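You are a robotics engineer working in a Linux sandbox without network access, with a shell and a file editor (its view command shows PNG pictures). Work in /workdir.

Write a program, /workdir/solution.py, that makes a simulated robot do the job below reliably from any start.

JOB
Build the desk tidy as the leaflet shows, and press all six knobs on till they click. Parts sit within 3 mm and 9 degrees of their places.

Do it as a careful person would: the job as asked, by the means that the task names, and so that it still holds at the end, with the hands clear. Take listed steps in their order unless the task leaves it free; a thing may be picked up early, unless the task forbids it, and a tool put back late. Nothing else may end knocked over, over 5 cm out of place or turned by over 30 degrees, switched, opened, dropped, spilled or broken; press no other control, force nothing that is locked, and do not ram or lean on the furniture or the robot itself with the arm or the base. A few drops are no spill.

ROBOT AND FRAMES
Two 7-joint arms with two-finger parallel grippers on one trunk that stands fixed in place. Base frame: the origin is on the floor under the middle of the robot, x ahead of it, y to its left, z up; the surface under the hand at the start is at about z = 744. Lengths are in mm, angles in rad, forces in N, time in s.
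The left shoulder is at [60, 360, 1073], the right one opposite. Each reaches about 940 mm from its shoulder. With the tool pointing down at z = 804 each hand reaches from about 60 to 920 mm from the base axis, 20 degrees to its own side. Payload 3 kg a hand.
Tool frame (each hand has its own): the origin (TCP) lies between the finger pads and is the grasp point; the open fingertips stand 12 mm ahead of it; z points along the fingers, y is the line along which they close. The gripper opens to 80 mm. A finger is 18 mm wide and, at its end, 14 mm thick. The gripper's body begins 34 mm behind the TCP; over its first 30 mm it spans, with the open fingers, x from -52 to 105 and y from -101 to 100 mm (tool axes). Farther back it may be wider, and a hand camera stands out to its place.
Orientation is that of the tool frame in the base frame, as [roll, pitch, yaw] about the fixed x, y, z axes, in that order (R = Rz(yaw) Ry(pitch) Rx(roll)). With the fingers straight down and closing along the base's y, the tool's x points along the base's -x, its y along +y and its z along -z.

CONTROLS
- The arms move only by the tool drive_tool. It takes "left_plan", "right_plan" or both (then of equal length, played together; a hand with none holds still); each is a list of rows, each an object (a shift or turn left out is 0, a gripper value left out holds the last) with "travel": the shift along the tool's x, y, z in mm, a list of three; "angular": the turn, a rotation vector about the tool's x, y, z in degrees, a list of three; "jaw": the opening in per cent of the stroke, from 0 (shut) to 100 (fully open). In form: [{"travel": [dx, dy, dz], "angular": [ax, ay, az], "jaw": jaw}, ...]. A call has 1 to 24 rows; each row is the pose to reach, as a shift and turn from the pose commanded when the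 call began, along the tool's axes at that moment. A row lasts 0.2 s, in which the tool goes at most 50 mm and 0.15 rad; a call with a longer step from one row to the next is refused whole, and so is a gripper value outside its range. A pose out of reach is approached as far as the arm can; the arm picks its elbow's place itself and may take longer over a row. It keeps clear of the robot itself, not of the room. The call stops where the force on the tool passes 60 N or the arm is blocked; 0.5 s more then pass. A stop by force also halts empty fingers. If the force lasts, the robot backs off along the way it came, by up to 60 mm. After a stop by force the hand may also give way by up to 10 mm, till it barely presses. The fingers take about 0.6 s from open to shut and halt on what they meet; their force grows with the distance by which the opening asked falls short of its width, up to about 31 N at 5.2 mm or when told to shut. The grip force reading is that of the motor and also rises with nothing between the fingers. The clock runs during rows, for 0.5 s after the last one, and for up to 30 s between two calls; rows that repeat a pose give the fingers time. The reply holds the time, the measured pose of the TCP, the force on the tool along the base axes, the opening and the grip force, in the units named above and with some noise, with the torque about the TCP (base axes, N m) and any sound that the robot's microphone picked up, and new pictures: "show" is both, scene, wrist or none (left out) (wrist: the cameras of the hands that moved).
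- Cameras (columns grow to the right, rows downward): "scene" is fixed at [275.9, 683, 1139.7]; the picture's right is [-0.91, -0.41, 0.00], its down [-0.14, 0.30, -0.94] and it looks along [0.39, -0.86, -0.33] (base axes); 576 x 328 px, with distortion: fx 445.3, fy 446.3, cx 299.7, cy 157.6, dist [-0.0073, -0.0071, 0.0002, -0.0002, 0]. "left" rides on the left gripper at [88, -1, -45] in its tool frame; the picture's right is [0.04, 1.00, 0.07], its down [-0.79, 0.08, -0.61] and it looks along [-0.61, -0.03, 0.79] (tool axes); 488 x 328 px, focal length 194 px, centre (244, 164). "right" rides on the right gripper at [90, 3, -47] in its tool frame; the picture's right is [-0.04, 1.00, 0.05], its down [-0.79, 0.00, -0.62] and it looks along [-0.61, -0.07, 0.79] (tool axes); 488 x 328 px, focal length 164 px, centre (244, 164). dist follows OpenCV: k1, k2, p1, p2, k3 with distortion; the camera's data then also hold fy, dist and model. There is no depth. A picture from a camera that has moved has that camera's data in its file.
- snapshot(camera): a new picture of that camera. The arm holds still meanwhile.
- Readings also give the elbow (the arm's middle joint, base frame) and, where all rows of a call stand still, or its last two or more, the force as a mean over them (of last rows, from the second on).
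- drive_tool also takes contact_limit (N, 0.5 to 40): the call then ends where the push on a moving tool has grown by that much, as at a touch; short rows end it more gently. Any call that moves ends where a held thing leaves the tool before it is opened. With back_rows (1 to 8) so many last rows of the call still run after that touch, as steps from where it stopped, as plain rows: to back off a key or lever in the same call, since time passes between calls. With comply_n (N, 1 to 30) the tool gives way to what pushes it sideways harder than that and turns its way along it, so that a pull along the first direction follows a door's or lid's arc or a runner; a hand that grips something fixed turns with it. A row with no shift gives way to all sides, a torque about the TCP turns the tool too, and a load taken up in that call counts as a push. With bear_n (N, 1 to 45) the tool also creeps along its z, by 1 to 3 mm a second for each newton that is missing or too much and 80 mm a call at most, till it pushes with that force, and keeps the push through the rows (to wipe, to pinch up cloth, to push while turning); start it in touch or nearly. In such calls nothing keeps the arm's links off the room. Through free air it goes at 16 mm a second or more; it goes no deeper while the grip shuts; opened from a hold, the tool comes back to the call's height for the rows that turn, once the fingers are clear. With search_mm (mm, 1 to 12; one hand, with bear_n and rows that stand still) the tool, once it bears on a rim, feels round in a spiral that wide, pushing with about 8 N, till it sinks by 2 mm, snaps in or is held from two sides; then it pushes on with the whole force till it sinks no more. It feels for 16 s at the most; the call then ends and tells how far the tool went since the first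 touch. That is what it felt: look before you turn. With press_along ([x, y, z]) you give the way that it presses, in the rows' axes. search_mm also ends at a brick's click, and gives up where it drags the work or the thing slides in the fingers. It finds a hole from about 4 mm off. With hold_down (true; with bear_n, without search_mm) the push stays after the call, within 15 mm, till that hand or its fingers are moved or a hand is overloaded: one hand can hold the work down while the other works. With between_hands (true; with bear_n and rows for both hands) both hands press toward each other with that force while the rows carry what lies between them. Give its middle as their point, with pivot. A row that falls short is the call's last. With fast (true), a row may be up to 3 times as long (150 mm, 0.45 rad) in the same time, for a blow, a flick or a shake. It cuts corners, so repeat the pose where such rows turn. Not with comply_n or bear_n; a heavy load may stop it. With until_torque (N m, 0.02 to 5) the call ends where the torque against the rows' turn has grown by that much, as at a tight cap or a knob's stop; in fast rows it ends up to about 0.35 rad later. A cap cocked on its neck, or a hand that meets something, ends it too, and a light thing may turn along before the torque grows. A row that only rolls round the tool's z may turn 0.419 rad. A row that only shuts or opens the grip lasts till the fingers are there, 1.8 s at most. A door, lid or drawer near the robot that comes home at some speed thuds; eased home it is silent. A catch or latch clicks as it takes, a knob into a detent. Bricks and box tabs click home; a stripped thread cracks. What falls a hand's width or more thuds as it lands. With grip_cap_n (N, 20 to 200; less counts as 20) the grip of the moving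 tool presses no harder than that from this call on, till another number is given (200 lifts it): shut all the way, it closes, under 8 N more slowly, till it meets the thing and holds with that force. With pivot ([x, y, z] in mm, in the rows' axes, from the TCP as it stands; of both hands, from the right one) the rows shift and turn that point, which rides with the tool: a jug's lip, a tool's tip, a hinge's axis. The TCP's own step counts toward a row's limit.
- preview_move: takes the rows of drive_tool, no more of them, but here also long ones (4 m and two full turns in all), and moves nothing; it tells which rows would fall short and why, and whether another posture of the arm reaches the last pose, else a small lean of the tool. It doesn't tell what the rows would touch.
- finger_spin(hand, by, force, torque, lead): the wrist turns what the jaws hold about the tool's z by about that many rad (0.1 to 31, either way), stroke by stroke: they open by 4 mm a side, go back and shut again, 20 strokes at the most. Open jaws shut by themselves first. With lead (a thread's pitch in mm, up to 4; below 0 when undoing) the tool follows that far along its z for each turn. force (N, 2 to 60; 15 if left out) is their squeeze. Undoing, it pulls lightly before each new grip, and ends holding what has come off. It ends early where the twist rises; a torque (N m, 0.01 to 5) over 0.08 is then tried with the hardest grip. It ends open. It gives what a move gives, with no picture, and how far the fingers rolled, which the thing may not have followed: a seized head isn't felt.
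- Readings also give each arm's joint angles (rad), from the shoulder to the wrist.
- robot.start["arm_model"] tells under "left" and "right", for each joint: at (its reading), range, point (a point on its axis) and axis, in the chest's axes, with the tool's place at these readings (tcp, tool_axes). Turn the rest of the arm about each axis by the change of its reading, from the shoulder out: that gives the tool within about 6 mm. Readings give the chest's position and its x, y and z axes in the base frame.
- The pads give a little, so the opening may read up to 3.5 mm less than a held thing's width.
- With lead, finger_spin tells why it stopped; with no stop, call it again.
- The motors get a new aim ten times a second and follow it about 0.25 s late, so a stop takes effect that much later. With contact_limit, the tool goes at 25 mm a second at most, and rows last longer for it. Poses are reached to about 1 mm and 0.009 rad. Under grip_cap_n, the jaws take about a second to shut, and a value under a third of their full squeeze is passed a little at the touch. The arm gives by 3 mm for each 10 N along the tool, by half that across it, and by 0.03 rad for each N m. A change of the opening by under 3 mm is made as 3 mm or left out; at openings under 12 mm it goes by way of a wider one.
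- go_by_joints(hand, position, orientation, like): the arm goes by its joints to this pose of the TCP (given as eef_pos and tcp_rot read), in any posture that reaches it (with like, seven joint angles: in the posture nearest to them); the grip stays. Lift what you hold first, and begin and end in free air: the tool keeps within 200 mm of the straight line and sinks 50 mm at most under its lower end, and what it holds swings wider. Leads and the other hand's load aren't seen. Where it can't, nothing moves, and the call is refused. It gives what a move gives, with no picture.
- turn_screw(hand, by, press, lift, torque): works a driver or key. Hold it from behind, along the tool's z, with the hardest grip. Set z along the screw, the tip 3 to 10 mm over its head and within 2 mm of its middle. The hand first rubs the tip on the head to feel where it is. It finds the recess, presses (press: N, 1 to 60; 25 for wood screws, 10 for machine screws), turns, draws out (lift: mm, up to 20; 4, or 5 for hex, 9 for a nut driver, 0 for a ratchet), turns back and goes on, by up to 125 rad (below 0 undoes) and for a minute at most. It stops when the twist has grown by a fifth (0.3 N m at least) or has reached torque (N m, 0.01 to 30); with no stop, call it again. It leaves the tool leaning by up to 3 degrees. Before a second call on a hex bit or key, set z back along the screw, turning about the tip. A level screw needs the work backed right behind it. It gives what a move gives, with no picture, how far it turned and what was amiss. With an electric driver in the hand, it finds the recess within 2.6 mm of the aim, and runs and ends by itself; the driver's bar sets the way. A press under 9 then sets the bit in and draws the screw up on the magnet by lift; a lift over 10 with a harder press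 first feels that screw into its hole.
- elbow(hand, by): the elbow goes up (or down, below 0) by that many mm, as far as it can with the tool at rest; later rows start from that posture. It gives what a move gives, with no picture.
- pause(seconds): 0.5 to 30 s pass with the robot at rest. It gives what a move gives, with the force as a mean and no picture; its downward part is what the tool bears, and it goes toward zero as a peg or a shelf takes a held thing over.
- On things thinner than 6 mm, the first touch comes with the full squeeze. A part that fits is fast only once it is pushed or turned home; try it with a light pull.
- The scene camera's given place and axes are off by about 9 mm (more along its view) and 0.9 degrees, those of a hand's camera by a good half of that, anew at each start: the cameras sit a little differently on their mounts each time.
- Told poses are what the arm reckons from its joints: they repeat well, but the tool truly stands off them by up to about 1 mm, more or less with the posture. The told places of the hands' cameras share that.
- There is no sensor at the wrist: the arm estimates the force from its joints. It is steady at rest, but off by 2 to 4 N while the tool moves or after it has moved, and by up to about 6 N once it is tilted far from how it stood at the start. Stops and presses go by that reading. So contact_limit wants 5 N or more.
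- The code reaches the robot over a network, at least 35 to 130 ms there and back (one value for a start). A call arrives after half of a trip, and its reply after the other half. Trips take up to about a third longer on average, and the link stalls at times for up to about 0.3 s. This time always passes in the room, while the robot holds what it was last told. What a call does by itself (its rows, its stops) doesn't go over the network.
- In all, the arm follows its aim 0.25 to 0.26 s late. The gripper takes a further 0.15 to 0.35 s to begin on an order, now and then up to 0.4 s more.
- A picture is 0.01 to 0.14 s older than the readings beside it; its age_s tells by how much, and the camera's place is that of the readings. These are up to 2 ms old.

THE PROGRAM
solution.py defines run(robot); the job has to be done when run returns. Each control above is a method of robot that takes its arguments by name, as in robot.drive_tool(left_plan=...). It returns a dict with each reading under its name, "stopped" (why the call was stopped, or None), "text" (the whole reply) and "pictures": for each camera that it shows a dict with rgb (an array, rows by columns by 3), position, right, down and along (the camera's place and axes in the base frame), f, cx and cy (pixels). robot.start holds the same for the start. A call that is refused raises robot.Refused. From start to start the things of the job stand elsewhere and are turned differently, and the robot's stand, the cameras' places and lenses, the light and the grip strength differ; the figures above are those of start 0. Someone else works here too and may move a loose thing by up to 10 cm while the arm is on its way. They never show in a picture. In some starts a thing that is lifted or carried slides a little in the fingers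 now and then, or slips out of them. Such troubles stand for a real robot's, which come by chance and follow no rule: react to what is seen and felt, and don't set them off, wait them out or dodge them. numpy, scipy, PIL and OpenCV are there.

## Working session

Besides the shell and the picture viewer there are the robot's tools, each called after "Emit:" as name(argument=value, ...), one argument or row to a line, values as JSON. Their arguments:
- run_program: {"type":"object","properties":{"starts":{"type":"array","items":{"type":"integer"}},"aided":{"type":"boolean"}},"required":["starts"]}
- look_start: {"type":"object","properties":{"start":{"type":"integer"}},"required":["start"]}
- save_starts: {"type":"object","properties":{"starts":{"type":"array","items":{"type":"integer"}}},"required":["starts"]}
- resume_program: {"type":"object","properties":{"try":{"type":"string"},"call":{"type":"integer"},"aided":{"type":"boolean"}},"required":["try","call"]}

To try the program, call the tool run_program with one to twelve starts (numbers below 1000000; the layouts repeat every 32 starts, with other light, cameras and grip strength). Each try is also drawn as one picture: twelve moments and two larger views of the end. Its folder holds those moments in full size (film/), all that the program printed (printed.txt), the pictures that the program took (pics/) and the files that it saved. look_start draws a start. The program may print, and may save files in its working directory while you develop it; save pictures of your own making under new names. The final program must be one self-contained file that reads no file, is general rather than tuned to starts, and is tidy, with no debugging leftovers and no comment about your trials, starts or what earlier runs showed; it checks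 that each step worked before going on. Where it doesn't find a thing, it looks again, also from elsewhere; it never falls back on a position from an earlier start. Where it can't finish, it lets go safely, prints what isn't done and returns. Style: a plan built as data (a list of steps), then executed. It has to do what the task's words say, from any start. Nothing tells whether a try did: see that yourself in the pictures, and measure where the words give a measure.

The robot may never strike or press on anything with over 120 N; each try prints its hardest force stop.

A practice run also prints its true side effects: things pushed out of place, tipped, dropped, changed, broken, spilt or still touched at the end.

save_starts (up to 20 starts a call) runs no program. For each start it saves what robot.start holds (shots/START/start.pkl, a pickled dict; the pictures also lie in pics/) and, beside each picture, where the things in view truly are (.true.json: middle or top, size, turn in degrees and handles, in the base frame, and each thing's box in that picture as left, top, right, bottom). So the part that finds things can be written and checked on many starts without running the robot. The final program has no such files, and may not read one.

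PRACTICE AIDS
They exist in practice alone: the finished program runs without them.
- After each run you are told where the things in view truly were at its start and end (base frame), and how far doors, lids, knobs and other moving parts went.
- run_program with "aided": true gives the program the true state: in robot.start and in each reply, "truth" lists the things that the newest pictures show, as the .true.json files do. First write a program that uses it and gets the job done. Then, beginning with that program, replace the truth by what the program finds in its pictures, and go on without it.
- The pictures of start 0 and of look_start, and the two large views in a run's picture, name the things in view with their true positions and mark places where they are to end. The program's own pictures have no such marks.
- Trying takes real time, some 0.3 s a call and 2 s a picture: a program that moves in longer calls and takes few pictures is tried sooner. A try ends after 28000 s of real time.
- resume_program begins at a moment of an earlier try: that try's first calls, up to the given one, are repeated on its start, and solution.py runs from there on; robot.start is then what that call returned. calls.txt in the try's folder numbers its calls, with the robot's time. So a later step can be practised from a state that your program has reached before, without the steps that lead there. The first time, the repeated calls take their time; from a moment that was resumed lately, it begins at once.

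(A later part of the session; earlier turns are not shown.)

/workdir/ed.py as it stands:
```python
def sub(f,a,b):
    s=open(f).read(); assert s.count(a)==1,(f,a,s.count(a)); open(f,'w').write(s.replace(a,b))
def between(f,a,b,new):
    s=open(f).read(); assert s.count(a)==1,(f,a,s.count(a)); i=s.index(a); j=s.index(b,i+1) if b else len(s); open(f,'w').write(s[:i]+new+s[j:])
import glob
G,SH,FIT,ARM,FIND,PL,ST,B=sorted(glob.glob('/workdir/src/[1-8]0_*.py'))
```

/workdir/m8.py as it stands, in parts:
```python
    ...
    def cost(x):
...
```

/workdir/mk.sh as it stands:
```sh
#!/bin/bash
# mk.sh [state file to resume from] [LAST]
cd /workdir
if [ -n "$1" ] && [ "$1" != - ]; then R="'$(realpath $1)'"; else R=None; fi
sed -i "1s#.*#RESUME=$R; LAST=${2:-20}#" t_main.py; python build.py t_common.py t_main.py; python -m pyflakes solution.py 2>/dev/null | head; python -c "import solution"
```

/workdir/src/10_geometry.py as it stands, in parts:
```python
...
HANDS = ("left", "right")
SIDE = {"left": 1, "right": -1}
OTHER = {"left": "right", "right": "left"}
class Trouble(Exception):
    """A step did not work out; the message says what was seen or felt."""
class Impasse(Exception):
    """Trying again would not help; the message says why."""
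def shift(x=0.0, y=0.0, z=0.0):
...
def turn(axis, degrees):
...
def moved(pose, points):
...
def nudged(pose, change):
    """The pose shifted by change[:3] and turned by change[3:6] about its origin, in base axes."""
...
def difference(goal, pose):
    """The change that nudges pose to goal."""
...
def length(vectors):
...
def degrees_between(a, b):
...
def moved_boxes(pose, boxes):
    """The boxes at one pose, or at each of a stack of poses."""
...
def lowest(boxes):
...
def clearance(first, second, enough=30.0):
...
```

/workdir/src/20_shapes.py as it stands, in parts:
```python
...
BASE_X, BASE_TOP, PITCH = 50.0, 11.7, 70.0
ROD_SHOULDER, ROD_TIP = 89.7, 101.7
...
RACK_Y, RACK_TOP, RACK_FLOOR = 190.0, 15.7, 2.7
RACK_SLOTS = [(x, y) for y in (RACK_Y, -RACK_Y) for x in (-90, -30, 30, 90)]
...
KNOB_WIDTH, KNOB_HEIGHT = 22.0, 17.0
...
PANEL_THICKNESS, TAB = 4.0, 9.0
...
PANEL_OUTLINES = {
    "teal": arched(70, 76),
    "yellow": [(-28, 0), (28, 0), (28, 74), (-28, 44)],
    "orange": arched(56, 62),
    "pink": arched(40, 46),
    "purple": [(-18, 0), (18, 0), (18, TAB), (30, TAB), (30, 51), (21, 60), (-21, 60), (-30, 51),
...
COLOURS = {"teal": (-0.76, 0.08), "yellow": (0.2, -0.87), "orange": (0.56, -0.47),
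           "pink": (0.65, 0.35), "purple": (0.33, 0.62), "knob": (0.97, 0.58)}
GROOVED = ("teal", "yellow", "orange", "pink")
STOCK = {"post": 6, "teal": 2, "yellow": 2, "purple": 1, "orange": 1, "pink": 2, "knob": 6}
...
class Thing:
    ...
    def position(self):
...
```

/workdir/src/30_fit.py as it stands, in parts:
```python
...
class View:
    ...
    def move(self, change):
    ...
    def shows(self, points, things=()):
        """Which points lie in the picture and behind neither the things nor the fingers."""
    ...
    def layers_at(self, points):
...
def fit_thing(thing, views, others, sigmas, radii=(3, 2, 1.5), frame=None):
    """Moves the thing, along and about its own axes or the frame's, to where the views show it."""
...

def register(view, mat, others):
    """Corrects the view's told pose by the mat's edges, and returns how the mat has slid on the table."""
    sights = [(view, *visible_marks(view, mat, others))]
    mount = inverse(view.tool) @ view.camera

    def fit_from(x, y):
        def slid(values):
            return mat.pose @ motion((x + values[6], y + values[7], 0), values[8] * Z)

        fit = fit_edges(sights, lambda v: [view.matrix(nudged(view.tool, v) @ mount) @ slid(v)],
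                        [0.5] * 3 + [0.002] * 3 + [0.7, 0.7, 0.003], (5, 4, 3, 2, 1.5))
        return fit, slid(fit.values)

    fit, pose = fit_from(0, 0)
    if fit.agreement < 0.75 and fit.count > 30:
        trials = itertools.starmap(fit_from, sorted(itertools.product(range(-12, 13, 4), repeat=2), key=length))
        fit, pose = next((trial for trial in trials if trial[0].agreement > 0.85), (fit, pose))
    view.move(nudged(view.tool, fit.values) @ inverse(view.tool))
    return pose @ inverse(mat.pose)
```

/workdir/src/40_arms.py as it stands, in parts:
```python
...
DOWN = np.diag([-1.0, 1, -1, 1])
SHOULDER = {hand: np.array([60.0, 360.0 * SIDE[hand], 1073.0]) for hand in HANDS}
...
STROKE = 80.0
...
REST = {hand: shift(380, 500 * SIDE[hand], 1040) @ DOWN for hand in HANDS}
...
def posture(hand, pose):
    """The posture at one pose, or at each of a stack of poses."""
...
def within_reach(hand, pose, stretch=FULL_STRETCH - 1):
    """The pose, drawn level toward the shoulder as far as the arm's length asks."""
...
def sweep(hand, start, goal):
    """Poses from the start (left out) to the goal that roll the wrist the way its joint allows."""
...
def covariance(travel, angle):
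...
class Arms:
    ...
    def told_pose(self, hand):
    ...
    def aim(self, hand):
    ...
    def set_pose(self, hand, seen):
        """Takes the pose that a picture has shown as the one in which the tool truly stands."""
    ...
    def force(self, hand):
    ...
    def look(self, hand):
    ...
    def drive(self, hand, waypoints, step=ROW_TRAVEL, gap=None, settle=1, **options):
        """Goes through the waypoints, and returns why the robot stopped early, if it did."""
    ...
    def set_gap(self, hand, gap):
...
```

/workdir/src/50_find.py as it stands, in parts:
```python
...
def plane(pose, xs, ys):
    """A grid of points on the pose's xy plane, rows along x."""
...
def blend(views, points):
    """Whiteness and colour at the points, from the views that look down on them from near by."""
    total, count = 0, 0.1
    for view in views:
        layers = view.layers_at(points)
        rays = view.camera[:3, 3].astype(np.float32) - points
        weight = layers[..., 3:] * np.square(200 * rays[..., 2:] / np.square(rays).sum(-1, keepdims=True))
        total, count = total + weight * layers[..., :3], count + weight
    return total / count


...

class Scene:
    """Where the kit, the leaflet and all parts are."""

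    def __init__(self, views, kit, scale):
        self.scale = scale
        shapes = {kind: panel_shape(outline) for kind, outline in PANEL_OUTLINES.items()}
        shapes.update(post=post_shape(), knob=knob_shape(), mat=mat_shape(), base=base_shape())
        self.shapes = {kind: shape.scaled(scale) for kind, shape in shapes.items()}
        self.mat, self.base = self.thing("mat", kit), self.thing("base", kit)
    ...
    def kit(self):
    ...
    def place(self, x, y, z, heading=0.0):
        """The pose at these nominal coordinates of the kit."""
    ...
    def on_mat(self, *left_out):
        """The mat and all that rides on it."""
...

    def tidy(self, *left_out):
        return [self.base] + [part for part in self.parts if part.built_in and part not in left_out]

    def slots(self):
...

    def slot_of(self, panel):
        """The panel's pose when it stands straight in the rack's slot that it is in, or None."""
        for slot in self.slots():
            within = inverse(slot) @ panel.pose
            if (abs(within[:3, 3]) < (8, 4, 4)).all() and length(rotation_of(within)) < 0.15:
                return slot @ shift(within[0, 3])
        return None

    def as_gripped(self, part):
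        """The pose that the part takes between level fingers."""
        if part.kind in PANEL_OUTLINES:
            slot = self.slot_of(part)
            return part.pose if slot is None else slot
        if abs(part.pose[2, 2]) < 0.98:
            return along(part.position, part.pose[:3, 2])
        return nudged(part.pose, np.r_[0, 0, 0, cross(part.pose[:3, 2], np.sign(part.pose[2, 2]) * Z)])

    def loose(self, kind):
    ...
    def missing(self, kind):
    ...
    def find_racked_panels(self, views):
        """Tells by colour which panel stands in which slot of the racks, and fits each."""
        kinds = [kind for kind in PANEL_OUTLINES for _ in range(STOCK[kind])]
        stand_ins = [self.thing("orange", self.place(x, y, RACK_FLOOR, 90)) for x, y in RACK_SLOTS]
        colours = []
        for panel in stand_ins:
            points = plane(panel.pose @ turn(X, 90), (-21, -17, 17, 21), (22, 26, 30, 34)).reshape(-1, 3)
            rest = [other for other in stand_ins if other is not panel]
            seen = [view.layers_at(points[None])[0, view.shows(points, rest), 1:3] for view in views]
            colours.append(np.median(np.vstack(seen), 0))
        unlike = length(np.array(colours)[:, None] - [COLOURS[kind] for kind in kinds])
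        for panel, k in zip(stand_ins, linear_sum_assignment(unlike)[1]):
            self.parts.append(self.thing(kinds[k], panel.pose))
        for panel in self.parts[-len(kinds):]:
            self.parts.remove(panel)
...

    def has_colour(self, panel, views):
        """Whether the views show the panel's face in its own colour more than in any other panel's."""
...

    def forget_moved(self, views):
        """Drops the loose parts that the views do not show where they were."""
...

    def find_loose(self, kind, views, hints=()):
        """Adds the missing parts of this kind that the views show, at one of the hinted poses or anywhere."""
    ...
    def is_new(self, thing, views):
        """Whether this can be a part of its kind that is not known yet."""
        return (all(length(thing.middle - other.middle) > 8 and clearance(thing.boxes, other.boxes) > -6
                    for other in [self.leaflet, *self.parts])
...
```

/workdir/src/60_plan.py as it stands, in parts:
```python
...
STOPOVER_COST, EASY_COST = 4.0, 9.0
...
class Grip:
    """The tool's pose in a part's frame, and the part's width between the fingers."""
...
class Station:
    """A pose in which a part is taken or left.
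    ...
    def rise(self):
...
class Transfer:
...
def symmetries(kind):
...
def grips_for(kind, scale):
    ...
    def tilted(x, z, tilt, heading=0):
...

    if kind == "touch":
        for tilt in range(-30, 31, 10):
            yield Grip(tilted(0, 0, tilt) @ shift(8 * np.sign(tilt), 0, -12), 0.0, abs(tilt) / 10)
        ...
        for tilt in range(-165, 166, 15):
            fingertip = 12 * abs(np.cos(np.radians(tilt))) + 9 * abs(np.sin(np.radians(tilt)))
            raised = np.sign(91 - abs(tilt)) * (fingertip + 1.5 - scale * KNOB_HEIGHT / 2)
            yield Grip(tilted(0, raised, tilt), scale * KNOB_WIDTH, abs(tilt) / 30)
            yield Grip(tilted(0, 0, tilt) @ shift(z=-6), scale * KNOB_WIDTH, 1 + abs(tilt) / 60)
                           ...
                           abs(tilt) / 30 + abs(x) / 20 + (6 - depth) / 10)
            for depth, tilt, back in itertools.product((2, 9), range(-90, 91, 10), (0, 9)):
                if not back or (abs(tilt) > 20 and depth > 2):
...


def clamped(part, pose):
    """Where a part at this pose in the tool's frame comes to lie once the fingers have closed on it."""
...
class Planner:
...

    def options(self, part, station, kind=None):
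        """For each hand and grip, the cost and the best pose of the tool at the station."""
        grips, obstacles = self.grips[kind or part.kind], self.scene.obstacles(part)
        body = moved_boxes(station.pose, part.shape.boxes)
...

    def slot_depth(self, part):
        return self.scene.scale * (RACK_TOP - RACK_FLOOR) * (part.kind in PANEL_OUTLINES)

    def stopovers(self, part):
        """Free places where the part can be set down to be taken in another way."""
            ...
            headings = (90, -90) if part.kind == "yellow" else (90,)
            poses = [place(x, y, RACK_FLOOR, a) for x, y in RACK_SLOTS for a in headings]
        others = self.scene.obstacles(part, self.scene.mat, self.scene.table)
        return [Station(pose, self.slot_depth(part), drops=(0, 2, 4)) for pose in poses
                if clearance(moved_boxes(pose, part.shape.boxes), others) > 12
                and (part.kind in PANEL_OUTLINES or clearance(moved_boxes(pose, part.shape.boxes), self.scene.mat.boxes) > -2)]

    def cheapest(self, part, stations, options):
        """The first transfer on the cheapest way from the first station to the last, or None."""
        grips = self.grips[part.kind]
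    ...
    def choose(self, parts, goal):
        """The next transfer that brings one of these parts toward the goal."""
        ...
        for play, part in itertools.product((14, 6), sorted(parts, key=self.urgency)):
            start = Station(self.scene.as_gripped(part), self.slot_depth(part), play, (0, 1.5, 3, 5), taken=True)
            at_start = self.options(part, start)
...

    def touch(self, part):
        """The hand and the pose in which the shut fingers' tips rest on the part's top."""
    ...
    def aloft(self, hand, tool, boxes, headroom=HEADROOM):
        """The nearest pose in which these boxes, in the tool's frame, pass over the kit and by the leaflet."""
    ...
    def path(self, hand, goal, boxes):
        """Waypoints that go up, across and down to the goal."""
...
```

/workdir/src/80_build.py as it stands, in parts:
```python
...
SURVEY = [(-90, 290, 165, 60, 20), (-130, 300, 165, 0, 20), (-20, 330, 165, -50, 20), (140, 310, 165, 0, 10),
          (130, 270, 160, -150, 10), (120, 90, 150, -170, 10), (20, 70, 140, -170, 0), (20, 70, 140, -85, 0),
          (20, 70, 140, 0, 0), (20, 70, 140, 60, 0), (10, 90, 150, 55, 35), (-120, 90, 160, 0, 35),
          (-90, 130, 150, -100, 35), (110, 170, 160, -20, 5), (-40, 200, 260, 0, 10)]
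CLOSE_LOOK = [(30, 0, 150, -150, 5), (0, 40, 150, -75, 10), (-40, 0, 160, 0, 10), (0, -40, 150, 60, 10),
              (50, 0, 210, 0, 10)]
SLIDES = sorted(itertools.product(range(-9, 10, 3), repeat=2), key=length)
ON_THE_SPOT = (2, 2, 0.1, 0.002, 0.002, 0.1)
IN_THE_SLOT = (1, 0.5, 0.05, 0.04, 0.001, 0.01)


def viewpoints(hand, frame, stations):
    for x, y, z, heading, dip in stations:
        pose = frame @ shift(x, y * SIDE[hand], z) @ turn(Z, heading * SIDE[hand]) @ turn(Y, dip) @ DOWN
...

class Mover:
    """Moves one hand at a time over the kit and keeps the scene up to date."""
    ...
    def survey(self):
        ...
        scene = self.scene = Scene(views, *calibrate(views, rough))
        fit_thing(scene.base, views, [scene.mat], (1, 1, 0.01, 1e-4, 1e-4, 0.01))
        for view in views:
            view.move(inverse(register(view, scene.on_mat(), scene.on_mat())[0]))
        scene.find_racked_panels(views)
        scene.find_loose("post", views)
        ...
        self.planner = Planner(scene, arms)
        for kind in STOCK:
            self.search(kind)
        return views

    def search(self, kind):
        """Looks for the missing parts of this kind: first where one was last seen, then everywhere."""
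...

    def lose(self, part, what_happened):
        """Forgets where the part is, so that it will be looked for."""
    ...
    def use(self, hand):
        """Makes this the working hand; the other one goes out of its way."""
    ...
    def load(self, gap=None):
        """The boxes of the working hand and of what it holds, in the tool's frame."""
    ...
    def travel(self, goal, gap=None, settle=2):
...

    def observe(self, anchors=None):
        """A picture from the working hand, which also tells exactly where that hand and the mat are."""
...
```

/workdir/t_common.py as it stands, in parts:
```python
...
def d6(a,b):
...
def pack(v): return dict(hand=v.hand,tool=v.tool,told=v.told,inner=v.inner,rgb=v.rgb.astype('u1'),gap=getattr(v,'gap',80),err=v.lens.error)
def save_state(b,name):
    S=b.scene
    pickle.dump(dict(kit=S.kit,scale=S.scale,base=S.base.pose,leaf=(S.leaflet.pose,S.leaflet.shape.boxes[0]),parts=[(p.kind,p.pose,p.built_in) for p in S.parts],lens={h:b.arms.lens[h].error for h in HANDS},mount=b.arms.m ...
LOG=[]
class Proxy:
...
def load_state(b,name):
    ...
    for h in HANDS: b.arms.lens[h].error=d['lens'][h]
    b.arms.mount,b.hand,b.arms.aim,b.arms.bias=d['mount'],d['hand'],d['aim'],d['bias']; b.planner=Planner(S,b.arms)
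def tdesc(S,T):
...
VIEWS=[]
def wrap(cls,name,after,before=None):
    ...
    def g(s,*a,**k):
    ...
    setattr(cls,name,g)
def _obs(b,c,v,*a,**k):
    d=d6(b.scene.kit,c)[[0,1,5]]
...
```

```bash
cd /workdir && python - <<'E'
from ed import *
between(FIND,'    def has_colour(self','    def forget_moved(','')
sub(FIND,'''        colours = []
        for panel in stand_ins:
            points = plane(panel.pose @ turn(X, 90), (-21, -17, 17, 21), (22, 26, 30, 34)).reshape(-1, 3)
            rest = [other for other in stand_ins if other is not panel]
            seen = [view.layers_at(points[None])[0, view.shows(points, rest), 1:3] for view in views]
            colours.append(np.median(np.vstack(seen), 0))
        unlike = length(np.array(colours)[:, None] - [COLOURS[kind] for kind in kinds])
''','''        colours = np.array([colour_of(panel, views, stand_ins) for panel in stand_ins])
        unlike = length(colours[:, None] - [COLOURS[kind] for kind in kinds])
''')
sub(FIND,'class Scene:','''def colour_of(panel, views, others):
    points = plane(panel.pose @ turn(X, 90), (-21, -17, 17, 21), (22, 26, 30, 34)).reshape(-1, 3)
    others = [other for other in others if other is not panel]
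    seen = [view.layers_at(points[None])[0, view.shows(points, others), 1:3] for view in views]
    return np.median(np.vstack(seen + [(0, 0)]), 0)


class Scene:''')
between(FIND,'''        return (all(length(thing.middle - other''',None,'''        if thing.kind in PANEL_OUTLINES:
            colour = colour_of(thing, views, self.others())
            if thing.kind != min(PANEL_OUTLINES, key=lambda kind: length(colour - COLOURS[kind])):
                return False
        return all(length(thing.middle - other.middle) > 8 and clearance(thing.boxes, other.boxes) > -6
                   for other in [self.leaflet, *self.parts])


''')
# ---- planner
sub(PL,'''    def options(self, part, station, kind=None):
        """For each hand and grip, the cost and the best pose of the tool at the station."""
        grips, obstacles = self.grips[kind or part.kind], self.scene.obstacles(part)''','''    def options(self, part, station, kind=None, grips=None):
        """For each hand and grip, the cost and the best pose of the tool at the station."""
        grips, obstacles = grips or self.grips[kind or part.kind], self.scene.obstacles(part)''')
sub(PL,'''            fingertip = 12 * abs(np.cos(np.radians(tilt))) + 9 * abs(np.sin(np.radians(tilt)))
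            raised = np.sign(91 - abs(tilt)) * (fingertip + 1.5 - scale * KNOB_HEIGHT / 2)
''','''            raised = np.sign(91 - abs(tilt)) * (fingertip(tilt) + 1.5 - scale * KNOB_HEIGHT / 2)
''')
sub(PL,'''    if kind == "touch":
''','''    def fingertip(lean):
        return 12 * abs(np.cos(np.radians(lean))) + 9 * abs(np.sin(np.radians(lean)))

    if kind == "touch":
''')
between(PL,'''            for depth, tilt, back in itertools.product((2, 9), range(-90''','def clamped(','''            for depth, face, lean in itertools.product((8, 22), (1, -1), range(-20, 71, 10)):
                across = turn(Z, heading) @ shift(y=face * (fingertip(lean) + 0.9 - scale * PANEL_THICKNESS / 2))
                behind = 12 * np.sin(np.radians(lean)) - 9 * np.sign(lean) * np.cos(np.radians(lean))
                yield Grip(across @ tilted(0, top[:, 1].min() - depth + behind, face * (90 - lean), 90), 2 * half,
                           3 + abs(lean - 20) / 30 + depth / 20)


''')
sub(PL,'''            poses = [place(x, y, RACK_FLOOR, a) for x, y in RACK_SLOTS for a in headings]
        others = self.scene.obstacles(part, self.scene.mat, self.scene.table)
        return [Station(pose, self.slot_depth(part), drops=(0, 2, 4)) for pose in poses
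                if clearance(moved_boxes(pose, part.shape.boxes), others) > 12
                and (part.kind in PANEL_OUTLINES or clearance(moved_boxes(pose, part.shape.boxes), self.scene.mat.boxes) > -2)]
''','''            poses = [place(x, y, RACK_FLOOR, a) for x, y in RACK_SLOTS for a in headings]
            poses += [place(x, y, PANEL_THICKNESS / 2, a) @ turn(X, face) @ shift(z=-30)
                      for x, y, _ in spots[:2] for a in range(0, 360, 90) for face in headings]
        stops = [Station(pose, self.slot_depth(part, pose), drops=(0, 2, 4)) for pose in poses]
        others = self.scene.obstacles(part, self.scene.mat, self.scene.table)
        return [stop for stop in stops if clearance(moved_boxes(stop.pose, part.shape.boxes), others) > 12
                and (stop.depth or clearance(moved_boxes(stop.pose, part.shape.boxes), self.scene.mat.boxes) > -2)]
''')
sub(PL,'''    def slot_depth(self, part):
        return self.scene.scale * (RACK_TOP - RACK_FLOOR) * (part.kind in PANEL_OUTLINES)
''','''    def slot_depth(self, part, pose):
        racked = part.kind in PANEL_OUTLINES and self.scene.slot_of(pose) is not None
        return self.scene.scale * (RACK_TOP - RACK_FLOOR) * racked
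''')
sub(PL,'self.slot_depth(part), play','self.slot_depth(part, part.pose), play')
sub(FIND,'''    def slot_of(self, panel):
        """The panel's pose when it stands straight in the rack's slot that it is in, or None."""''','''    def slot_of(self, pose):
        """The pose in which a panel stands straight in the rack's slot that it is in, or None."""''')
sub(FIND,'within = inverse(slot) @ panel.pose','within = inverse(slot) @ pose')
sub(FIND,'slot = self.slot_of(part)','slot = self.slot_of(part.pose)')
sub(PL,'''    def touch(self, part):''','''    def divert(self, transfer, in_hand):
        """Gives the transfer a free place as its end, where the part can be left as it now sits in the hand."""
        grip, h = Grip(inverse(in_hand), transfer.grip.width, 0), HANDS.index(transfer.hand)
        stops = self.stopovers(transfer.part) + [Station(transfer.start.pose, transfer.start.depth, 6, (0, 3, 6, 12))]
        options = [self.options(transfer.part, stop, grips=[grip]) for stop in stops]
        costs = np.array([cost[h, 0] for cost, _ in options])
        costs[-1] += EASY_COST
        if costs.min() == np.inf:
            raise Trouble("there is no place to leave it")
        transfer.grip, transfer.end = grip, stops[costs.argmin()]
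        transfer.leave = inverse(transfer.end.pose) @ options[costs.argmin()][1][h, 0]

    def touch(self, part):''')

# ---- mover / builder
between(B,'SLIDES = ','def viewpoints','''ON_THE_SPOT = (2, 2, 0.1, 0.002, 0.002, 0.1)
IN_THE_SLOT = (0.25, 0.5, 0.05, 0.04, 0.001, 0.01)
IN_ITS_CORNERS = (0.5, 0.5, 0.01, 1e-4, 1e-4, 0.005)


''')
sub(B,'''        fit_thing(scene.base, views, [scene.mat], (1, 1, 0.01, 1e-4, 1e-4, 0.01))
        for view in views:
            view.move(inverse(register(view, scene.on_mat(), scene.on_mat())[0]))
''','''        for view in views:
            view.move(inverse(register(view, scene.mat, scene.others())))
        fit_thing(scene.base, views, [scene.mat], IN_ITS_CORNERS)
''')
sub(B,'''        for kind in STOCK:
            self.search(kind)
        return views
''','''        self.search(STOCK)
        return views
''')
between(B,'    def search(self, kind):','    def lose(','''    def search(self, kinds, hints=()):
        """Looks for the missing parts of these kinds: first where one was last seen, then everywhere."""
        scene, views = self.scene, []
        tours = [(hand, scene.kit, SURVEY) for hand in (self.hand, OTHER[self.hand])]
        if self.last_seen is not None:
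            hands = sorted(HANDS, key=lambda hand: length(SHOULDER[hand] - self.last_seen))
            tours = [(hands[0], shift(*self.last_seen[:2], scene.kit[2, 3]), CLOSE_LOOK)]
            tours += [(hand, scene.kit, SURVEY) for hand in hands]
        for hand, frame, stations in tours:
            if any(scene.missing(kind) for kind in kinds):
                self.use(hand)
                self.travel(self.aloft(self.aim), gap=STROKE)
                for pose in viewpoints(hand, frame, stations):
                    self.travel(self.aloft(pose))
                    views.append(self.observe())
                for view in views:
                    view.move(inverse(register(view, scene.mat, scene.others())))
                scene.forget_moved(views)
                for kind in filter(scene.missing, STOCK):
                    scene.find_loose(kind, views, hints if kind in kinds else ())
        self.last_seen = None

''')
between(B,'    def observe(self',None,'''    def observe(self, tidy=False):
        """A picture from the working hand, which tells exactly where that hand, the mat and, if asked, the tidy are."""
        scene, view = self.scene, self.arms.look(self.hand)
        stations = [self.transfer.start, self.transfer.end] if self.transfer else []
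        carry(scene.on_mat(self.held) + stations, register(view, scene.mat, scene.others()))
        self.arms.set_pose(self.hand, view.tool)
        if self.held:
            self.held.pose = view.tool @ self.in_hand
        if tidy:
            before = scene.base.pose
            fit_thing(scene.base, [view], scene.others(), IN_ITS_CORNERS)
            carry(scene.built_in() + [station for station in stations if station.final], scene.base.pose @ inverse(before))
        return view

    def refit(self, part, view, sigmas=ON_THE_SPOT):
        """Corrects the part's pose by the view; a panel in a rack may lean either way."""
        slot = self.scene.slot_of(part.pose) if part.kind in PANEL_OUTLINES else None
        if slot is None:
            return fit_thing(part, [view], self.scene.others(), sigmas, frame=shift(*part.position))
        leans = [slot @ turn(X, lean) for lean in (0, 2.5, -2.5)]
        return fit_from(leans, part, [view], self.scene.others(), IN_THE_SLOT)


# ---------------------------------------------------------------- doing the steps

ATTEMPTS = 10
PROBES = [(0, 0), (-0.8, 0), (0.8, 0), (0, 0.8), (0, -0.8), (-1.6, 0), (1.6, 0)]
SLIPS = sorted(itertools.product((-5, 0, 5), (-5, 0, 5), range(-48, 49, 6)), key=length)
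FULL_PRESS, LIGHT_PRESS = 47.0, 12.0
TOLERANCE = 3.0


class Builder(Mover):
    """Carries out the plan's steps and checks each of them."""

    def __init__(self, robot):
        super().__init__(robot)
        self.misses = self.clicks_due = 0

    def pick(self):
        """Takes the transfer's part after a close look at it, and lifts it."""
        scene, transfer = self.scene, self.transfer
        part, start, width = transfer.part, transfer.start, transfer.grip.width
        self.use(transfer.hand)
        self.travel(self.aloft(shift(-55 * (start.depth > 0), 0, 40) @ start.pose @ transfer.take), width + start.play)
        for height in (start.rise, 0):
            fit = self.refit(part, self.observe())
            if fit.count > 12 and fit.agreement < 0.55:
                self.lose(part, "is not where it was")
            start.pose = scene.as_gripped(part)
            tool = shift(z=height) @ start.pose @ transfer.take
            if (self.drive(self.planner.path(self.hand, tool, self.load()), settle=2) if height
                    else self.drive([tool], step=5, contact_limit=10)):
                self.lose(part, "cannot be reached: the hand met something")
        gap = self.arms.set_gap(self.hand, 0)
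        if abs(gap - width + 1) > 2:
            self.arms.set_gap(self.hand, max(gap, width) + start.play)
            self.lose(part, f"is not in the fingers, which closed to {gap:.1f} mm")
        self.held, self.in_hand = part, clamped(part, inverse(self.arms.pose(self.hand)) @ start.pose)
        self.rise(16, step=6)

    def find_in_hand(self, views):
        """Fits the held part wherever it may have slid or swung to between the fingers."""
        tool = views[0].tool
        guesses = [tool @ shift(x, 0, z) @ turn(Y, angle) @ self.in_hand for x, z, angle in SLIPS]
        return fit_from(guesses, self.held, views, self.scene.others(), (2, 0.2, 2, 0.003, 0.05, 0.005), tool)

    def check_hold(self, view):
        """Measures how the part sits in the fingers."""
        fit = fit_thing(self.held, [view], self.scene.others(), (0.5, 0.2, 0.5, 0.003, 0.01, 0.005), frame=view.tool)
        seen = self.held.pose
        if fit.agreement < 0.65 and self.find_in_hand([view]).agreement > 0.85:
            raise Trouble("it has slid in the fingers")
        self.held.pose, self.in_hand = seen, inverse(view.tool) @ seen
        return fit

    def inspect(self):
        """Shows the held part to the other hand's camera and measures how it sits in the fingers."""
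        arms, idle = self.arms, OTHER[self.hand]
        self.travel(shift(430, -40 * SIDE[idle], 1010) @ DOWN)
        facing = shift(430, 150 * SIDE[idle], 1010) @ turn(Z, -90 * SIDE[idle]) @ turn(Y, -30) @ DOWN
        arms.drive(idle, sweep(idle, arms.aim(idle), facing), gap=STROKE, settle=2)
        views = [arms.look(self.hand), arms.look(idle)]
        arms.drive(idle, sweep(idle, arms.aim(idle), REST[idle]))
        if self.find_in_hand(views).agreement > 0.5:
            self.in_hand = inverse(views[0].tool) @ self.held.pose

    def foot(self, pose):
        """The middle of the held part's lower end, were the part at this pose."""
        return np.r_[pose[:2, 3], lowest(moved_boxes(pose, self.held.shape.boxes))]

    def steer(self, goal, heights):
        """Sinks the held part to these heights over the goal, centring its foot; returns how far that is off."""
        for height in heights:
            miss = self.foot(goal) + height * Z - self.foot(self.held.pose)
            if self.drive([shift(*miss * (0.8, 0.8, 1)) @ self.aim], step=5, settle=0, contact_limit=8):
                break
        return length((self.foot(goal) - self.foot(self.held.pose))[:2])

    def lower(self, goal, height, force, step=5):
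        """Sinks the held part to this height over the goal or till it meets something; returns what is missing."""
        self.drive([shift(z=goal[2, 3] + height - self.held.position[2]) @ self.aim],
                   step=step, settle=0, contact_limit=force)
        return self.held.position[2] - goal[2, 3] - height

    def between_grooves(self, seat, view):
        """A panel's seat, moved to where the grooves of its two posts truly are."""
        mouths = []
        for side in (-1, 1):
            rod = moved(seat, (side * self.scene.scale * PITCH / 2, 0, 0))
            post = min(self.scene.built_in("post"), key=lambda post: length(post.position - rod))
            self.refit(post, view, (0.5, 0.5, 0.05, 0.001, 0.001, 0.05))
            axes = np.r_[post.pose[:3, :2].T, -post.pose[:3, :2].T]
            mouths.append(post.position + 9 * axes[np.argmin(side * axes @ seat[:3, 0])])
        (x0, y0, _), (x1, y1, _) = moved(inverse(seat), mouths)
        return seat @ shift((x0 + x1) / 2, (y0 + y1) / 2) @ turn(Z, np.degrees((y1 - y0) / (x1 - x0)))

    def line_up(self, station, attitude):
        """Looks at the held part and its seat, turns the part to match, and returns the seat."""
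        view = self.observe(station.final)
        self.check_hold(view)
        seat = station.pose @ attitude
        if station.final and self.held.kind in GROOVED:
            seat = self.between_grooves(seat, view)
        twist = np.r_[0, 0, 0, difference(seat, self.held.pose)[3:]]
        if length(twist) > 0.012:
            self.drive([nudged(self.aim, twist)])
        return seat

    def enter(self, seat, depth):
        """Feels for the opening that lies this high over the seat. A miss may swing a panel in the fingers."""
        probes, step = PROBES, 2
        if self.held.kind in PANEL_OUTLINES:
            probes, step = np.roll(PROBES, -max(0, self.misses - 1), 0)[:3], 1
        for offset in probes:
            if self.steer(seat @ shift(*offset), depth + np.array([7, 4.5, 3, 1.5])) > TOLERANCE:
                raise Trouble("it cannot be brought over its place")
            if not depth or self.lower(seat, max(depth - 18, depth / 2), 6, step) < 1.5:
                return
        self.misses += 1
        raise Trouble("it does not go in")

    def put(self):
        """Brings the held part over the transfer's end, feeds it in, and returns its pose there."""
        station, tool = self.transfer.end, self.transfer.leave
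        attitude = min(symmetries(self.held.kind), key=lambda same: length(difference(same, tool @ self.in_hand)[3:]))
        drop = length((tool @ inverse(self.transfer.grip.tool))[:3, 3])
        self.travel(self.aloft(station.pose @ attitude @ inverse(self.in_hand), self.scene.scale * ROD_TIP + 11))
        seat = self.line_up(station, attitude)
        if self.held.position[2] - seat[2, 3] > station.depth + 30:
            self.steer(seat, (self.held.position[2] - seat[2, 3] - 10, station.rise))
            seat = self.line_up(station, attitude)
        self.enter(seat, station.depth)
        if self.lower(seat, drop - 1, 8) > 6 and self.lower(seat, drop - 1, 16) > 10:
            self.rise(seat[2, 3] + station.depth - self.held.position[2], step=8)
            raise Trouble("it jams on its way down")
        return seat

    def let_go(self, pose):
        """Opens the fingers on the held part, which is to come to rest at this pose, and rises off it."""
        self.arms.set_gap(self.hand, self.arms.gap(self.hand) + self.transfer.end.play)
        self.held.pose, self.held = pose, None
        self.rise(20, step=10)

    def put_aside(self):
        """Leaves the held part on a free place, to be taken anew."""
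        self.rise(15, step=6)
        self.inspect()
        self.planner.divert(self.transfer, self.in_hand)
        self.let_go(self.put())

    @property
    def clicked(self):
        return self.arms.clicks >= self.clicks_due

    def push(self, force):
        """Pushes down harder and harder, till a click is heard or this force is reached, then just bears on."""
        start, unloaded, clicks = self.aim, self.arms.force(self.hand), self.arms.clicks
        while self.arms.clicks <= clicks and start[2, 3] - self.aim[2, 3] < 45:
            felt = self.arms.force(self.hand) - unloaded
            deeper = shift(*0.1 * felt[:2], -np.clip((force + 4 - felt[2]) / 4, 1, 6))
            if felt[2] > force or self.drive([deeper @ self.aim]):
                break
        self.drive([shift(z=self.arms.pose(self.hand)[2, 3] - start[2, 3] - 3.5) @ start], step=5)

    def press_top(self, part, force):
        """Presses on the part's top with the tips of the shut fingers."""
        hand, tool = self.planner.touch(part)
        self.use(hand)
        self.travel(self.aloft(shift(z=15) @ tool), gap=0)
        self.observe()
        self.drive([shift(z=-3) @ tool], step=4, contact_limit=8)
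        self.push(force)
        self.rise(25)

    def look_at_seat(self, part, seat):
        """Looks from the side at a part that was put on its seat, and measures how it sits."""
        above = self.aloft(shift(z=20) @ self.aim)
        if part.kind in PANEL_OUTLINES:
            turned = (within_reach(self.hand, nudged(above, np.r_[0, 0, 0, angle * Z])) for angle in (-1, 1))
            above = self.aloft(min(turned, key=lambda pose: (posture(self.hand, pose).strain, pose[0, 0])))
        self.travel(above)
        sigmas = (0.5, 0.5, 1.5, 0.005, 0.005, 0.1 if part.kind == "post" else 0.01)
        fit = fit_from([shift(z=height) @ seat for height in range(0, 22, 3)], part, [self.observe(tidy=True)],
                       self.scene.others(), sigmas, enough=0.6)
        if fit.count < 8:
            part.pose = seat
        elif fit.agreement < 0.6:
            self.lose(part, "is not on its seat")

    def press_home(self, part, seat):
        """Presses a knob that has not clicked, or another part that stands proud, and checks the result."""
        part.built_in = True
        if part.kind == "knob":
            for knob in sorted([part] + self.scene.built_in("knob"), key=lambda knob: knob is not part):
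                if not self.clicked:
                    self.press_top(knob, FULL_PRESS)
            part.built_in = self.clicked
        elif part.position[2] - seat[2, 3] > 2:
            self.press_top(part, LIGHT_PRESS)
            self.look_at_seat(part, seat)
            part.built_in = part.position[2] - seat[2, 3] < TOLERANCE
        if not part.built_in:
            raise Trouble("it does not go home")

    def build_in(self):
        """Puts the held part on its seat, presses it home and checks that it sits there."""
        part, self.clicks_due = self.held, self.arms.clicks + 1
        seat = self.put()
        if part.kind == "knob" and not self.clicked:
            self.push(FULL_PRESS)
        self.let_go(seat)
        if part.kind != "knob" or not self.clicked:
            self.look_at_seat(part, seat)
        self.press_home(part, seat)

    def station(self, step):
        scene = self.scene
        seat = scene.base.pose @ inverse(scene.kit) @ scene.place(*step.seat, step.heading)
        drops = {"knob": (0,), "purple": (0, 3)}.get(step.kind, (0, 5, 10))
        return Station(seat, scene.scale * step.depth, 6, drops, final=True)

    def fallen_in(self, step):
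        """A loose part that stands on this step's seat, with the pose in which it would be home, or None."""
        seat = self.station(step).pose
        for part, same in itertools.product(self.scene.loose(step.kind), symmetries(step.kind)):
            if (abs(difference(part.pose, seat @ same)) < (TOLERANCE, TOLERANCE, 15, 0.15, 0.15, 0.15)).all():
                return part, seat @ same
        return None

    def advance(self, step):
        """Moves a part for this step onto its seat, or toward it; returns whether it has arrived."""
        scene = self.scene
        if self.held:
            self.put_aside()
        if self.last_seen is not None or not scene.loose(step.kind):
            self.search([step.kind], [self.station(step).pose])
            if self.fallen_in(step):
                self.press_home(*self.fallen_in(step))
                return True
        if not scene.loose(step.kind):
            raise Impasse("no part for it is to be seen")
        self.transfer = self.planner.choose(scene.loose(step.kind), self.station(step))
        self.pick()
        if self.transfer.end.final:
            self.build_in()
        else:
            self.let_go(self.put())
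        return self.transfer.end.final

    def do(self, step):
        self.misses, self.clicks_due = 0, self.arms.clicks + 1
        for _ in range(ATTEMPTS):
            try:
                if self.advance(step):
                    return
            except Trouble as trouble:
                print(f"{step.name}: {trouble}")
        raise Impasse("it failed too often")

    def withdraw(self):
        """Lets go of what is held and takes the hands clear."""
        self.use(self.hand)
        self.travel(REST[self.hand])


''')
sub(B,'class Mover:','''def carry(things, change):
    for thing in things:
        thing.pose = change @ thing.pose


class Mover:''')
sub(FIND,'''    def tidy(self, *left_out):
        return [self.base] + [part for part in self.parts if part.built_in and part not in left_out]
''','''    def built_in(self, kind=None):
        return [part for part in self.parts if part.built_in and kind in (None, part.kind)]
''')
sub(FIT,'def register(view, mat','''def fit_from(guesses, thing, views, others, sigmas, frame=None, enough=0.85):
    """Fits the thing from each guess in turn till one agrees well enough, and leaves it at the best."""
    results = []
    for thing.pose in guesses:
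        results.append((fit_thing(thing, views, others, sigmas, (4, 3, 2, 1.5), frame), thing.pose))
        if results[-1][0].agreement > enough:
            break
    fit, thing.pose = max(results, key=lambda result: result[0].agreement)
    return fit


def register(view, mat''')
s=open(FIT).read(); i=s.index('def register('); s=s[:i]+s[i:].replace('fit_from','attempt'); open(FIT,'w').write(s)

# ---- test harness
T='/workdir/t_common.py'
sub(T,'aim=b.arms.aim,','command=b.arms.command,')
sub(T,"b.arms.mount,b.hand,b.arms.aim,b.arms.bias=d['mount'],d['hand'],d['aim'],d['bias'];","b.arms.mount,b.hand,b.arms.bias=d['mount'],d['hand'],d['bias']; b.arms.command=d.get('command',b.arms.command); b.arms.doubt={h:covariance(.5,.002 if 'command' in d else .008) for h in HANDS};")
between(T,'def _obs(',None,'''_fe=fit_edges; FITS=[]
def fit_edges(*a):
    f=_fe(*a)
    if len(a[2])==9: FITS.append(f)
    return f
def keep(b,v):
    v.gap=b.arms.gap(v.hand); VIEWS.append((b.arms.robot.n,pack(v),[(p.kind,p.pose,p.built_in,p is b.held) for p in b.scene.parts],b.arms.robot.truth))
def _obs(b,c,v,*a,**k):
    d=d6(b.scene.kit,c)[[0,1,5]]; f=max(FITS,key=lambda f:f.agreement)
    if FITS[0].agreement<.8 or abs(d*[1,1,4]).max()>1.5: print('  #%d kit %.2f %.2f/%d'%(b.arms.robot.n,FITS[0].agreement,f.agreement,f.count),d)
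    keep(b,v)
wrap(Builder,'observe',_obs,lambda b,*a,**k:(FITS.clear(),b.scene.kit)[1])
wrap(Builder,'refit',lambda b,c,f,p,*a,**k:print('  #%d refit'%b.arms.robot.n,p.kind,'%.2f/%d'%(f.agreement,f.count),d6(p.pose,c)[[0,1,2,5]]),lambda b,p,*a,**k:p.pose)
_ff=fit_from; LASTFIT=[None]
def fit_from(*a,**k):
    LASTFIT[0]=_ff(*a,**k); return LASTFIT[0]
wrap(Builder,'look_at_seat',lambda b,c,r,p,s:print('  #%d refit seat %.2f/%d'%(b.arms.robot.n,LASTFIT[0].agreement,LASTFIT[0].count),d6(p.pose,s)[[0,1,2,5]]))
wrap(Builder,'check_hold',lambda b,c,f,*a,**k:print('  #%d hold %.2f/%d'%(b.arms.robot.n,f.agreement,f.count),d6(b.in_hand,c)),lambda b,*a,**k:b.in_hand)
def _fih(b,c,f,V):
    print('  #%d WIDE%d %.2f/%d'%(b.arms.robot.n,len(V),f.agreement,f.count),d6(inverse(V[0].tool)@b.held.pose@inverse(b.in_hand),np.eye(4)))
    if len(V)>1: [keep(b,v) for v in V]
wrap(Builder,'find_in_hand',_fih)
wrap(Builder,'steer',lambda b,c,r,g,h:print('  steer',(b.foot(b.held.pose)-b.foot(g))@g[:3,:3],d6(b.held.pose,g)[3:]))
wrap(Builder,'lower',lambda b,c,r,g,h,*a,**k:print('  lower',round(r,1),round(h,1),(b.foot(b.held.pose)-b.foot(g))@g[:3,:3],b.arms.force(b.hand)))
def _true(b,c,f,v):
    T=b.arms.robot.truth; p=b.held
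    if not T: return
    S=np.vstack(p.shape.solids); mid=(S.min(0)+S.max(0))/2; pose=v.tool@c; m=moved(pose,mid)
    t=min(T,key=lambda t:length(t['centre']-m)); d=t['centre']-m; tilt=degrees_between(pose[:3,2],Z); tilt=min(tilt,180-tilt)
    if p.kind in t['name'] and length(d)<25 and (length(d)>1.9 or abs(min(t['tilt'],180-t['tilt'])-tilt)>1.9): print('  SLID',p.kind,'true-believed in tool axes',d@v.tool[:3,:3],'tilt',t['tilt'],round(tilt),'after fit',(t['centre']-moved(p.pose,mid))@v.tool[:3,:3])
wrap(Builder,'check_hold',_true,lambda b,*a,**k:b.in_hand)
def _pick(b):
    t=b.transfer; print(' pick',t.hand,round(t.cost,1),tdesc(b.scene,t.start.pose@t.take),'->',tdesc(b.scene,t.end.pose@t.leave),'' if t.end.final else 'STOPOVER','t=%d'%b.arms.reading['t'])
wrap(Builder,'pick',None,_pick)
wrap(Planner,'divert',lambda P,c,r,t,i:print(' DIVERT',tdesc(P.scene,t.end.pose@t.leave)))
wrap(Builder,'push',lambda b,c,r,f:print('  push',b.clicked,max([o.get(b.hand+'_ft_force',[0,0,0]) for n,k,o in LOG[c:]],key=lambda f:f[2])),lambda b,f:len(LOG))
def _srch(b,c,r,k,*a):
    if b.scene.log[c:] or any(map(b.scene.missing,STOCK)): print(' searched #%d missing'%b.arms.robot.n,[k for k in STOCK if b.scene.missing(k)],[(a,round(float(s),2),round(float(g),2)) for a,s,g in b.scene.log[c:] if s<1 or g>.5][:12])
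wrap(Builder,'search',_srch,lambda b,*a:len(b.scene.log))
wrap(Builder,'press_top',None,lambda b,p,f:print(' PRESS_TOP',p.kind))
def _track(A,c,r,h,sent,doubt):
    d=d6(A.command[h],sent); LOG[-1][2]['miss']=d6(A.told_pose(h),sent); LOG[-1][2]['fix']=d; LOG[-1][2]['hand']=h; LOG[-1][2]['stop']=np.any(doubt)
wrap(Arms,'track',_track)
''')
E
./mk.sh - 20; grep -n "aim\[" src/*.py; cat m11.py
```

```text
src/80_build.py:308:        while self.arms.clicks <= clicks and start[2, 3] - self.aim[2, 3] < 45:
from dev import *
for n in [int(a) for a in sys.argv[1:]] or CASES:
    V,K,s,T=case(n); t=time.time()
    S=Scene(V,K,s); [register(v,[S.mat,S.base],[S.mat,S.base]) for v in V]; t1=time.time(); S.find_racked_panels(V); t2=time.time(); S.find_loose('post',V); t3=time.time(); S.find_loose('knob',V)
    print(n,np.diff([t,t1,t2,t3,time.time()]).round(1),'leaf',moved(inverse(K),S.leaflet.position)[:2].round(),S.leaflet.shape.boxes[0,4,1].round(),'missing',{k:S.missing(k) for k in STOCK if S.missing(k)},'panel min %.2f'%min(a for k,_,a in S.log[:8]),' '.join('%s%.1f:%d'%(k[0],sc,a*100) for k,sc,a in S.log[8:]))
    for t in T:
        k=t['name'].split()[0]; k={'grooved':'post','raspberry':'knob'}.get(k,k)
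        p=min((p for p in S.parts if p.kind==k),key=lambda p:length(p.position-t['centre'])); e=(p.position-t['centre'])[:3 if k in('post','knob') else 2]
        dy=(np.degrees(np.arctan2(p.pose[1,0],p.pose[0,0]))-t['yaw']+180)%360-180 if k=='yellow' else 0
        dt=abs(degrees_between(p.pose[:3,2],Z)-t['tilt']) if k=='knob' else 0
        if length(e)>2 or abs(dy)>5 or dt>7: print('   BAD',k,e,dy,dt,t['tilt'])
    print('   knob tilts',[int(degrees_between(p.pose[:3,2],Z)) for p in S.parts if p.kind=='knob'])
    pickle.dump(((S.leaflet.pose,S.leaflet.shape.boxes[0]),[(p.kind,p.pose) for p in S.parts]),open(f'cal/{n}.parts','wb'))
```

```bash
cd /workdir && sed -i 's/\[register(v,\[S.mat,S.base\],\[S.mat,S.base\]) for v in V\]/[v.move(inverse(register(v,S.mat,S.others()))) for v in V]/; /knob tilts/d' m11.py && time python m11.py 2>&1 | cut -c1-260
```

```text
105 [4.3 0.9 7.3 1.7] leaf [200. 131.] 217.0 missing {} panel min 0.82 p1.0:94 p0.9:90 p0.9:90 p0.9:92 p0.8:93 p0.6:0 p0.4:0 p0.4:0 p0.4:83 k1.0:100 k1.0:99 k0.9:100 k0.9:100 k0.8:99 k0.8:97
127 [4.  1.  5.2 1.6] leaf [216.  79.] 217.0 missing {} panel min 0.67 p0.9:94 p0.9:95 p0.7:92 p0.6:76 p0.6:92 p0.4:87 k1.0:95 k0.9:99 k0.8:99 k0.8:98 k0.8:95 k0.7:98
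   BAD teal [0.09 2.53] 0 0 0
128 [4.4 0.7 6.4 1.8] leaf [166.  22.] 214.0 missing {} panel min 0.88 p1.0:95 p0.9:94 p0.8:94 p0.7:94 p0.6:95 p0.5:92 k0.6:96 k0.6:99 k0.6:95 k0.6:99 k0.6:97 k0.5:97
129 [4.7 1.2 5.9 4.4] leaf [197.  -1.] 207.0 missing {} panel min 0.74 p0.9:88 p0.8:87 p0.8:96 p0.7:90 p0.7:91 p0.5:88 k0.5:98 k0.5:100 k0.4:98 k0.4:98 k0.4:94 k0.4:99
   BAD teal [ 1.96 -0.77] 0 0 0
   BAD pink [ 1.83 -1.02] 0 0 0
130 [5.1 1.6 6.3 1.6] leaf [226. -65.] 195.0 missing {} panel min 0.74 p0.8:91 p0.6:82 p0.5:83 p0.5:77 p0.5:90 p0.4:0 p0.3:0 p0.3:37 p0.3:84 k0.8:99 k0.7:95 k0.7:98 k0.7:99 k0.7:95 k0.6:99
131 [4.6 0.9 6.7 1.7] leaf [203.  85.] 217.0 missing {} panel min 0.79 p0.8:95 p0.8:90 p0.7:90 p0.7:93 p0.5:0 p0.4:0 p0.4:0 p0.4:0 p0.4:0 p0.4:17 p0.4:0 p0.4:86 p0.3:85 k0.7:98 k0.7:99 k0.7:98 k0.6:98 k0.6:100 k0.6:95
132 [4.4 1.3 7.1 6.7] leaf [220. -79.] 217.0 missing {} panel min 0.63 p1.0:88 p0.9:89 p0.8:92 p0.8:89 p0.8:87 p0.4:60 p0.4:24 p0.4:0 p0.4:0 p0.4:15 p0.4:0 p0.4:0 p0.4:21 p0.3:92 k0.7:94 k0.7:95 k0.7:95 k0.7:99 k0.7:88 k0.7:96
138 [4.5 0.7 6.9 4.2] leaf [226.  18.] 217.0 missing {} panel min 0.85 p0.9:94 p0.9:93 p0.8:91 p0.8:89 p0.6:92 p0.6:87 k0.8:100 k0.8:99 k0.7:94 k0.7:97 k0.7:97 k0.7:98
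141 [4.5 1.1 6.6 7. ] leaf [222. -52.] 198.0 missing {} panel min 0.73 p1.2:85 p1.0:91 p0.9:88 p0.7:91 p0.7:87 p0.5:84 k0.6:99 k0.6:99 k0.6:90 k0.5:89 k0.5:97 k0.5:95
147 [4.4 1.2 6.4 9.7] leaf [231. -58.] 196.0 missing {} panel min 0.80 p1.0:71 p0.9:94 p0.9:94 p0.9:87 p0.8:89 p0.5:0 p0.5:76 k0.9:99 k0.9:99 k0.9:93 k0.9:97 k0.8:89 k0.8:94
154 [4.4 0.9 6.2 3.1] leaf [217.  83.] 209.0 missing {} panel min 0.86 p0.9:90 p0.9:90 p0.6:91 p0.4:92 p0.4:0 p0.4:91 p0.4:90 k0.6:100 k0.6:96 k0.6:95 k0.5:99 k0.5:98 k0.5:97
155 [4.4 0.9 5.8 4.6] leaf [209.  38.] 215.0 missing {} panel min 0.86 p1.1:91 p1.1:90 p0.9:93 p0.8:92 p0.8:90 p0.8:91 k0.6:99 k0.6:100 k0.5:98 k0.5:96 k0.5:97 k0.4:92
   BAD yellow [2.24 0.52] 0.5349548642531659 0 0
157 [ 4.4  1.5  7.  11.1] leaf [213. -32.] 211.0 missing {} panel min 0.82 p1.0:84 p1.0:85 p0.9:83 p0.7:89 p0.6:87 p0.6:84 k0.8:95 k0.8:93 k0.8:98 k0.6:90 k0.6:95 k0.5:88
158 [4.7 1.1 5.9 6.8] leaf [ 165. -102.] 217.0 missing {} panel min 0.79 p0.9:94 p0.9:89 p0.7:91 p0.7:93 p0.4:92 p0.4:91 k0.6:100 k0.6:92 k0.5:99 k0.5:98 k0.5:100 k0.4:91
real	3m55.090s
user	3m55.216s
sys	0m2.761s
```

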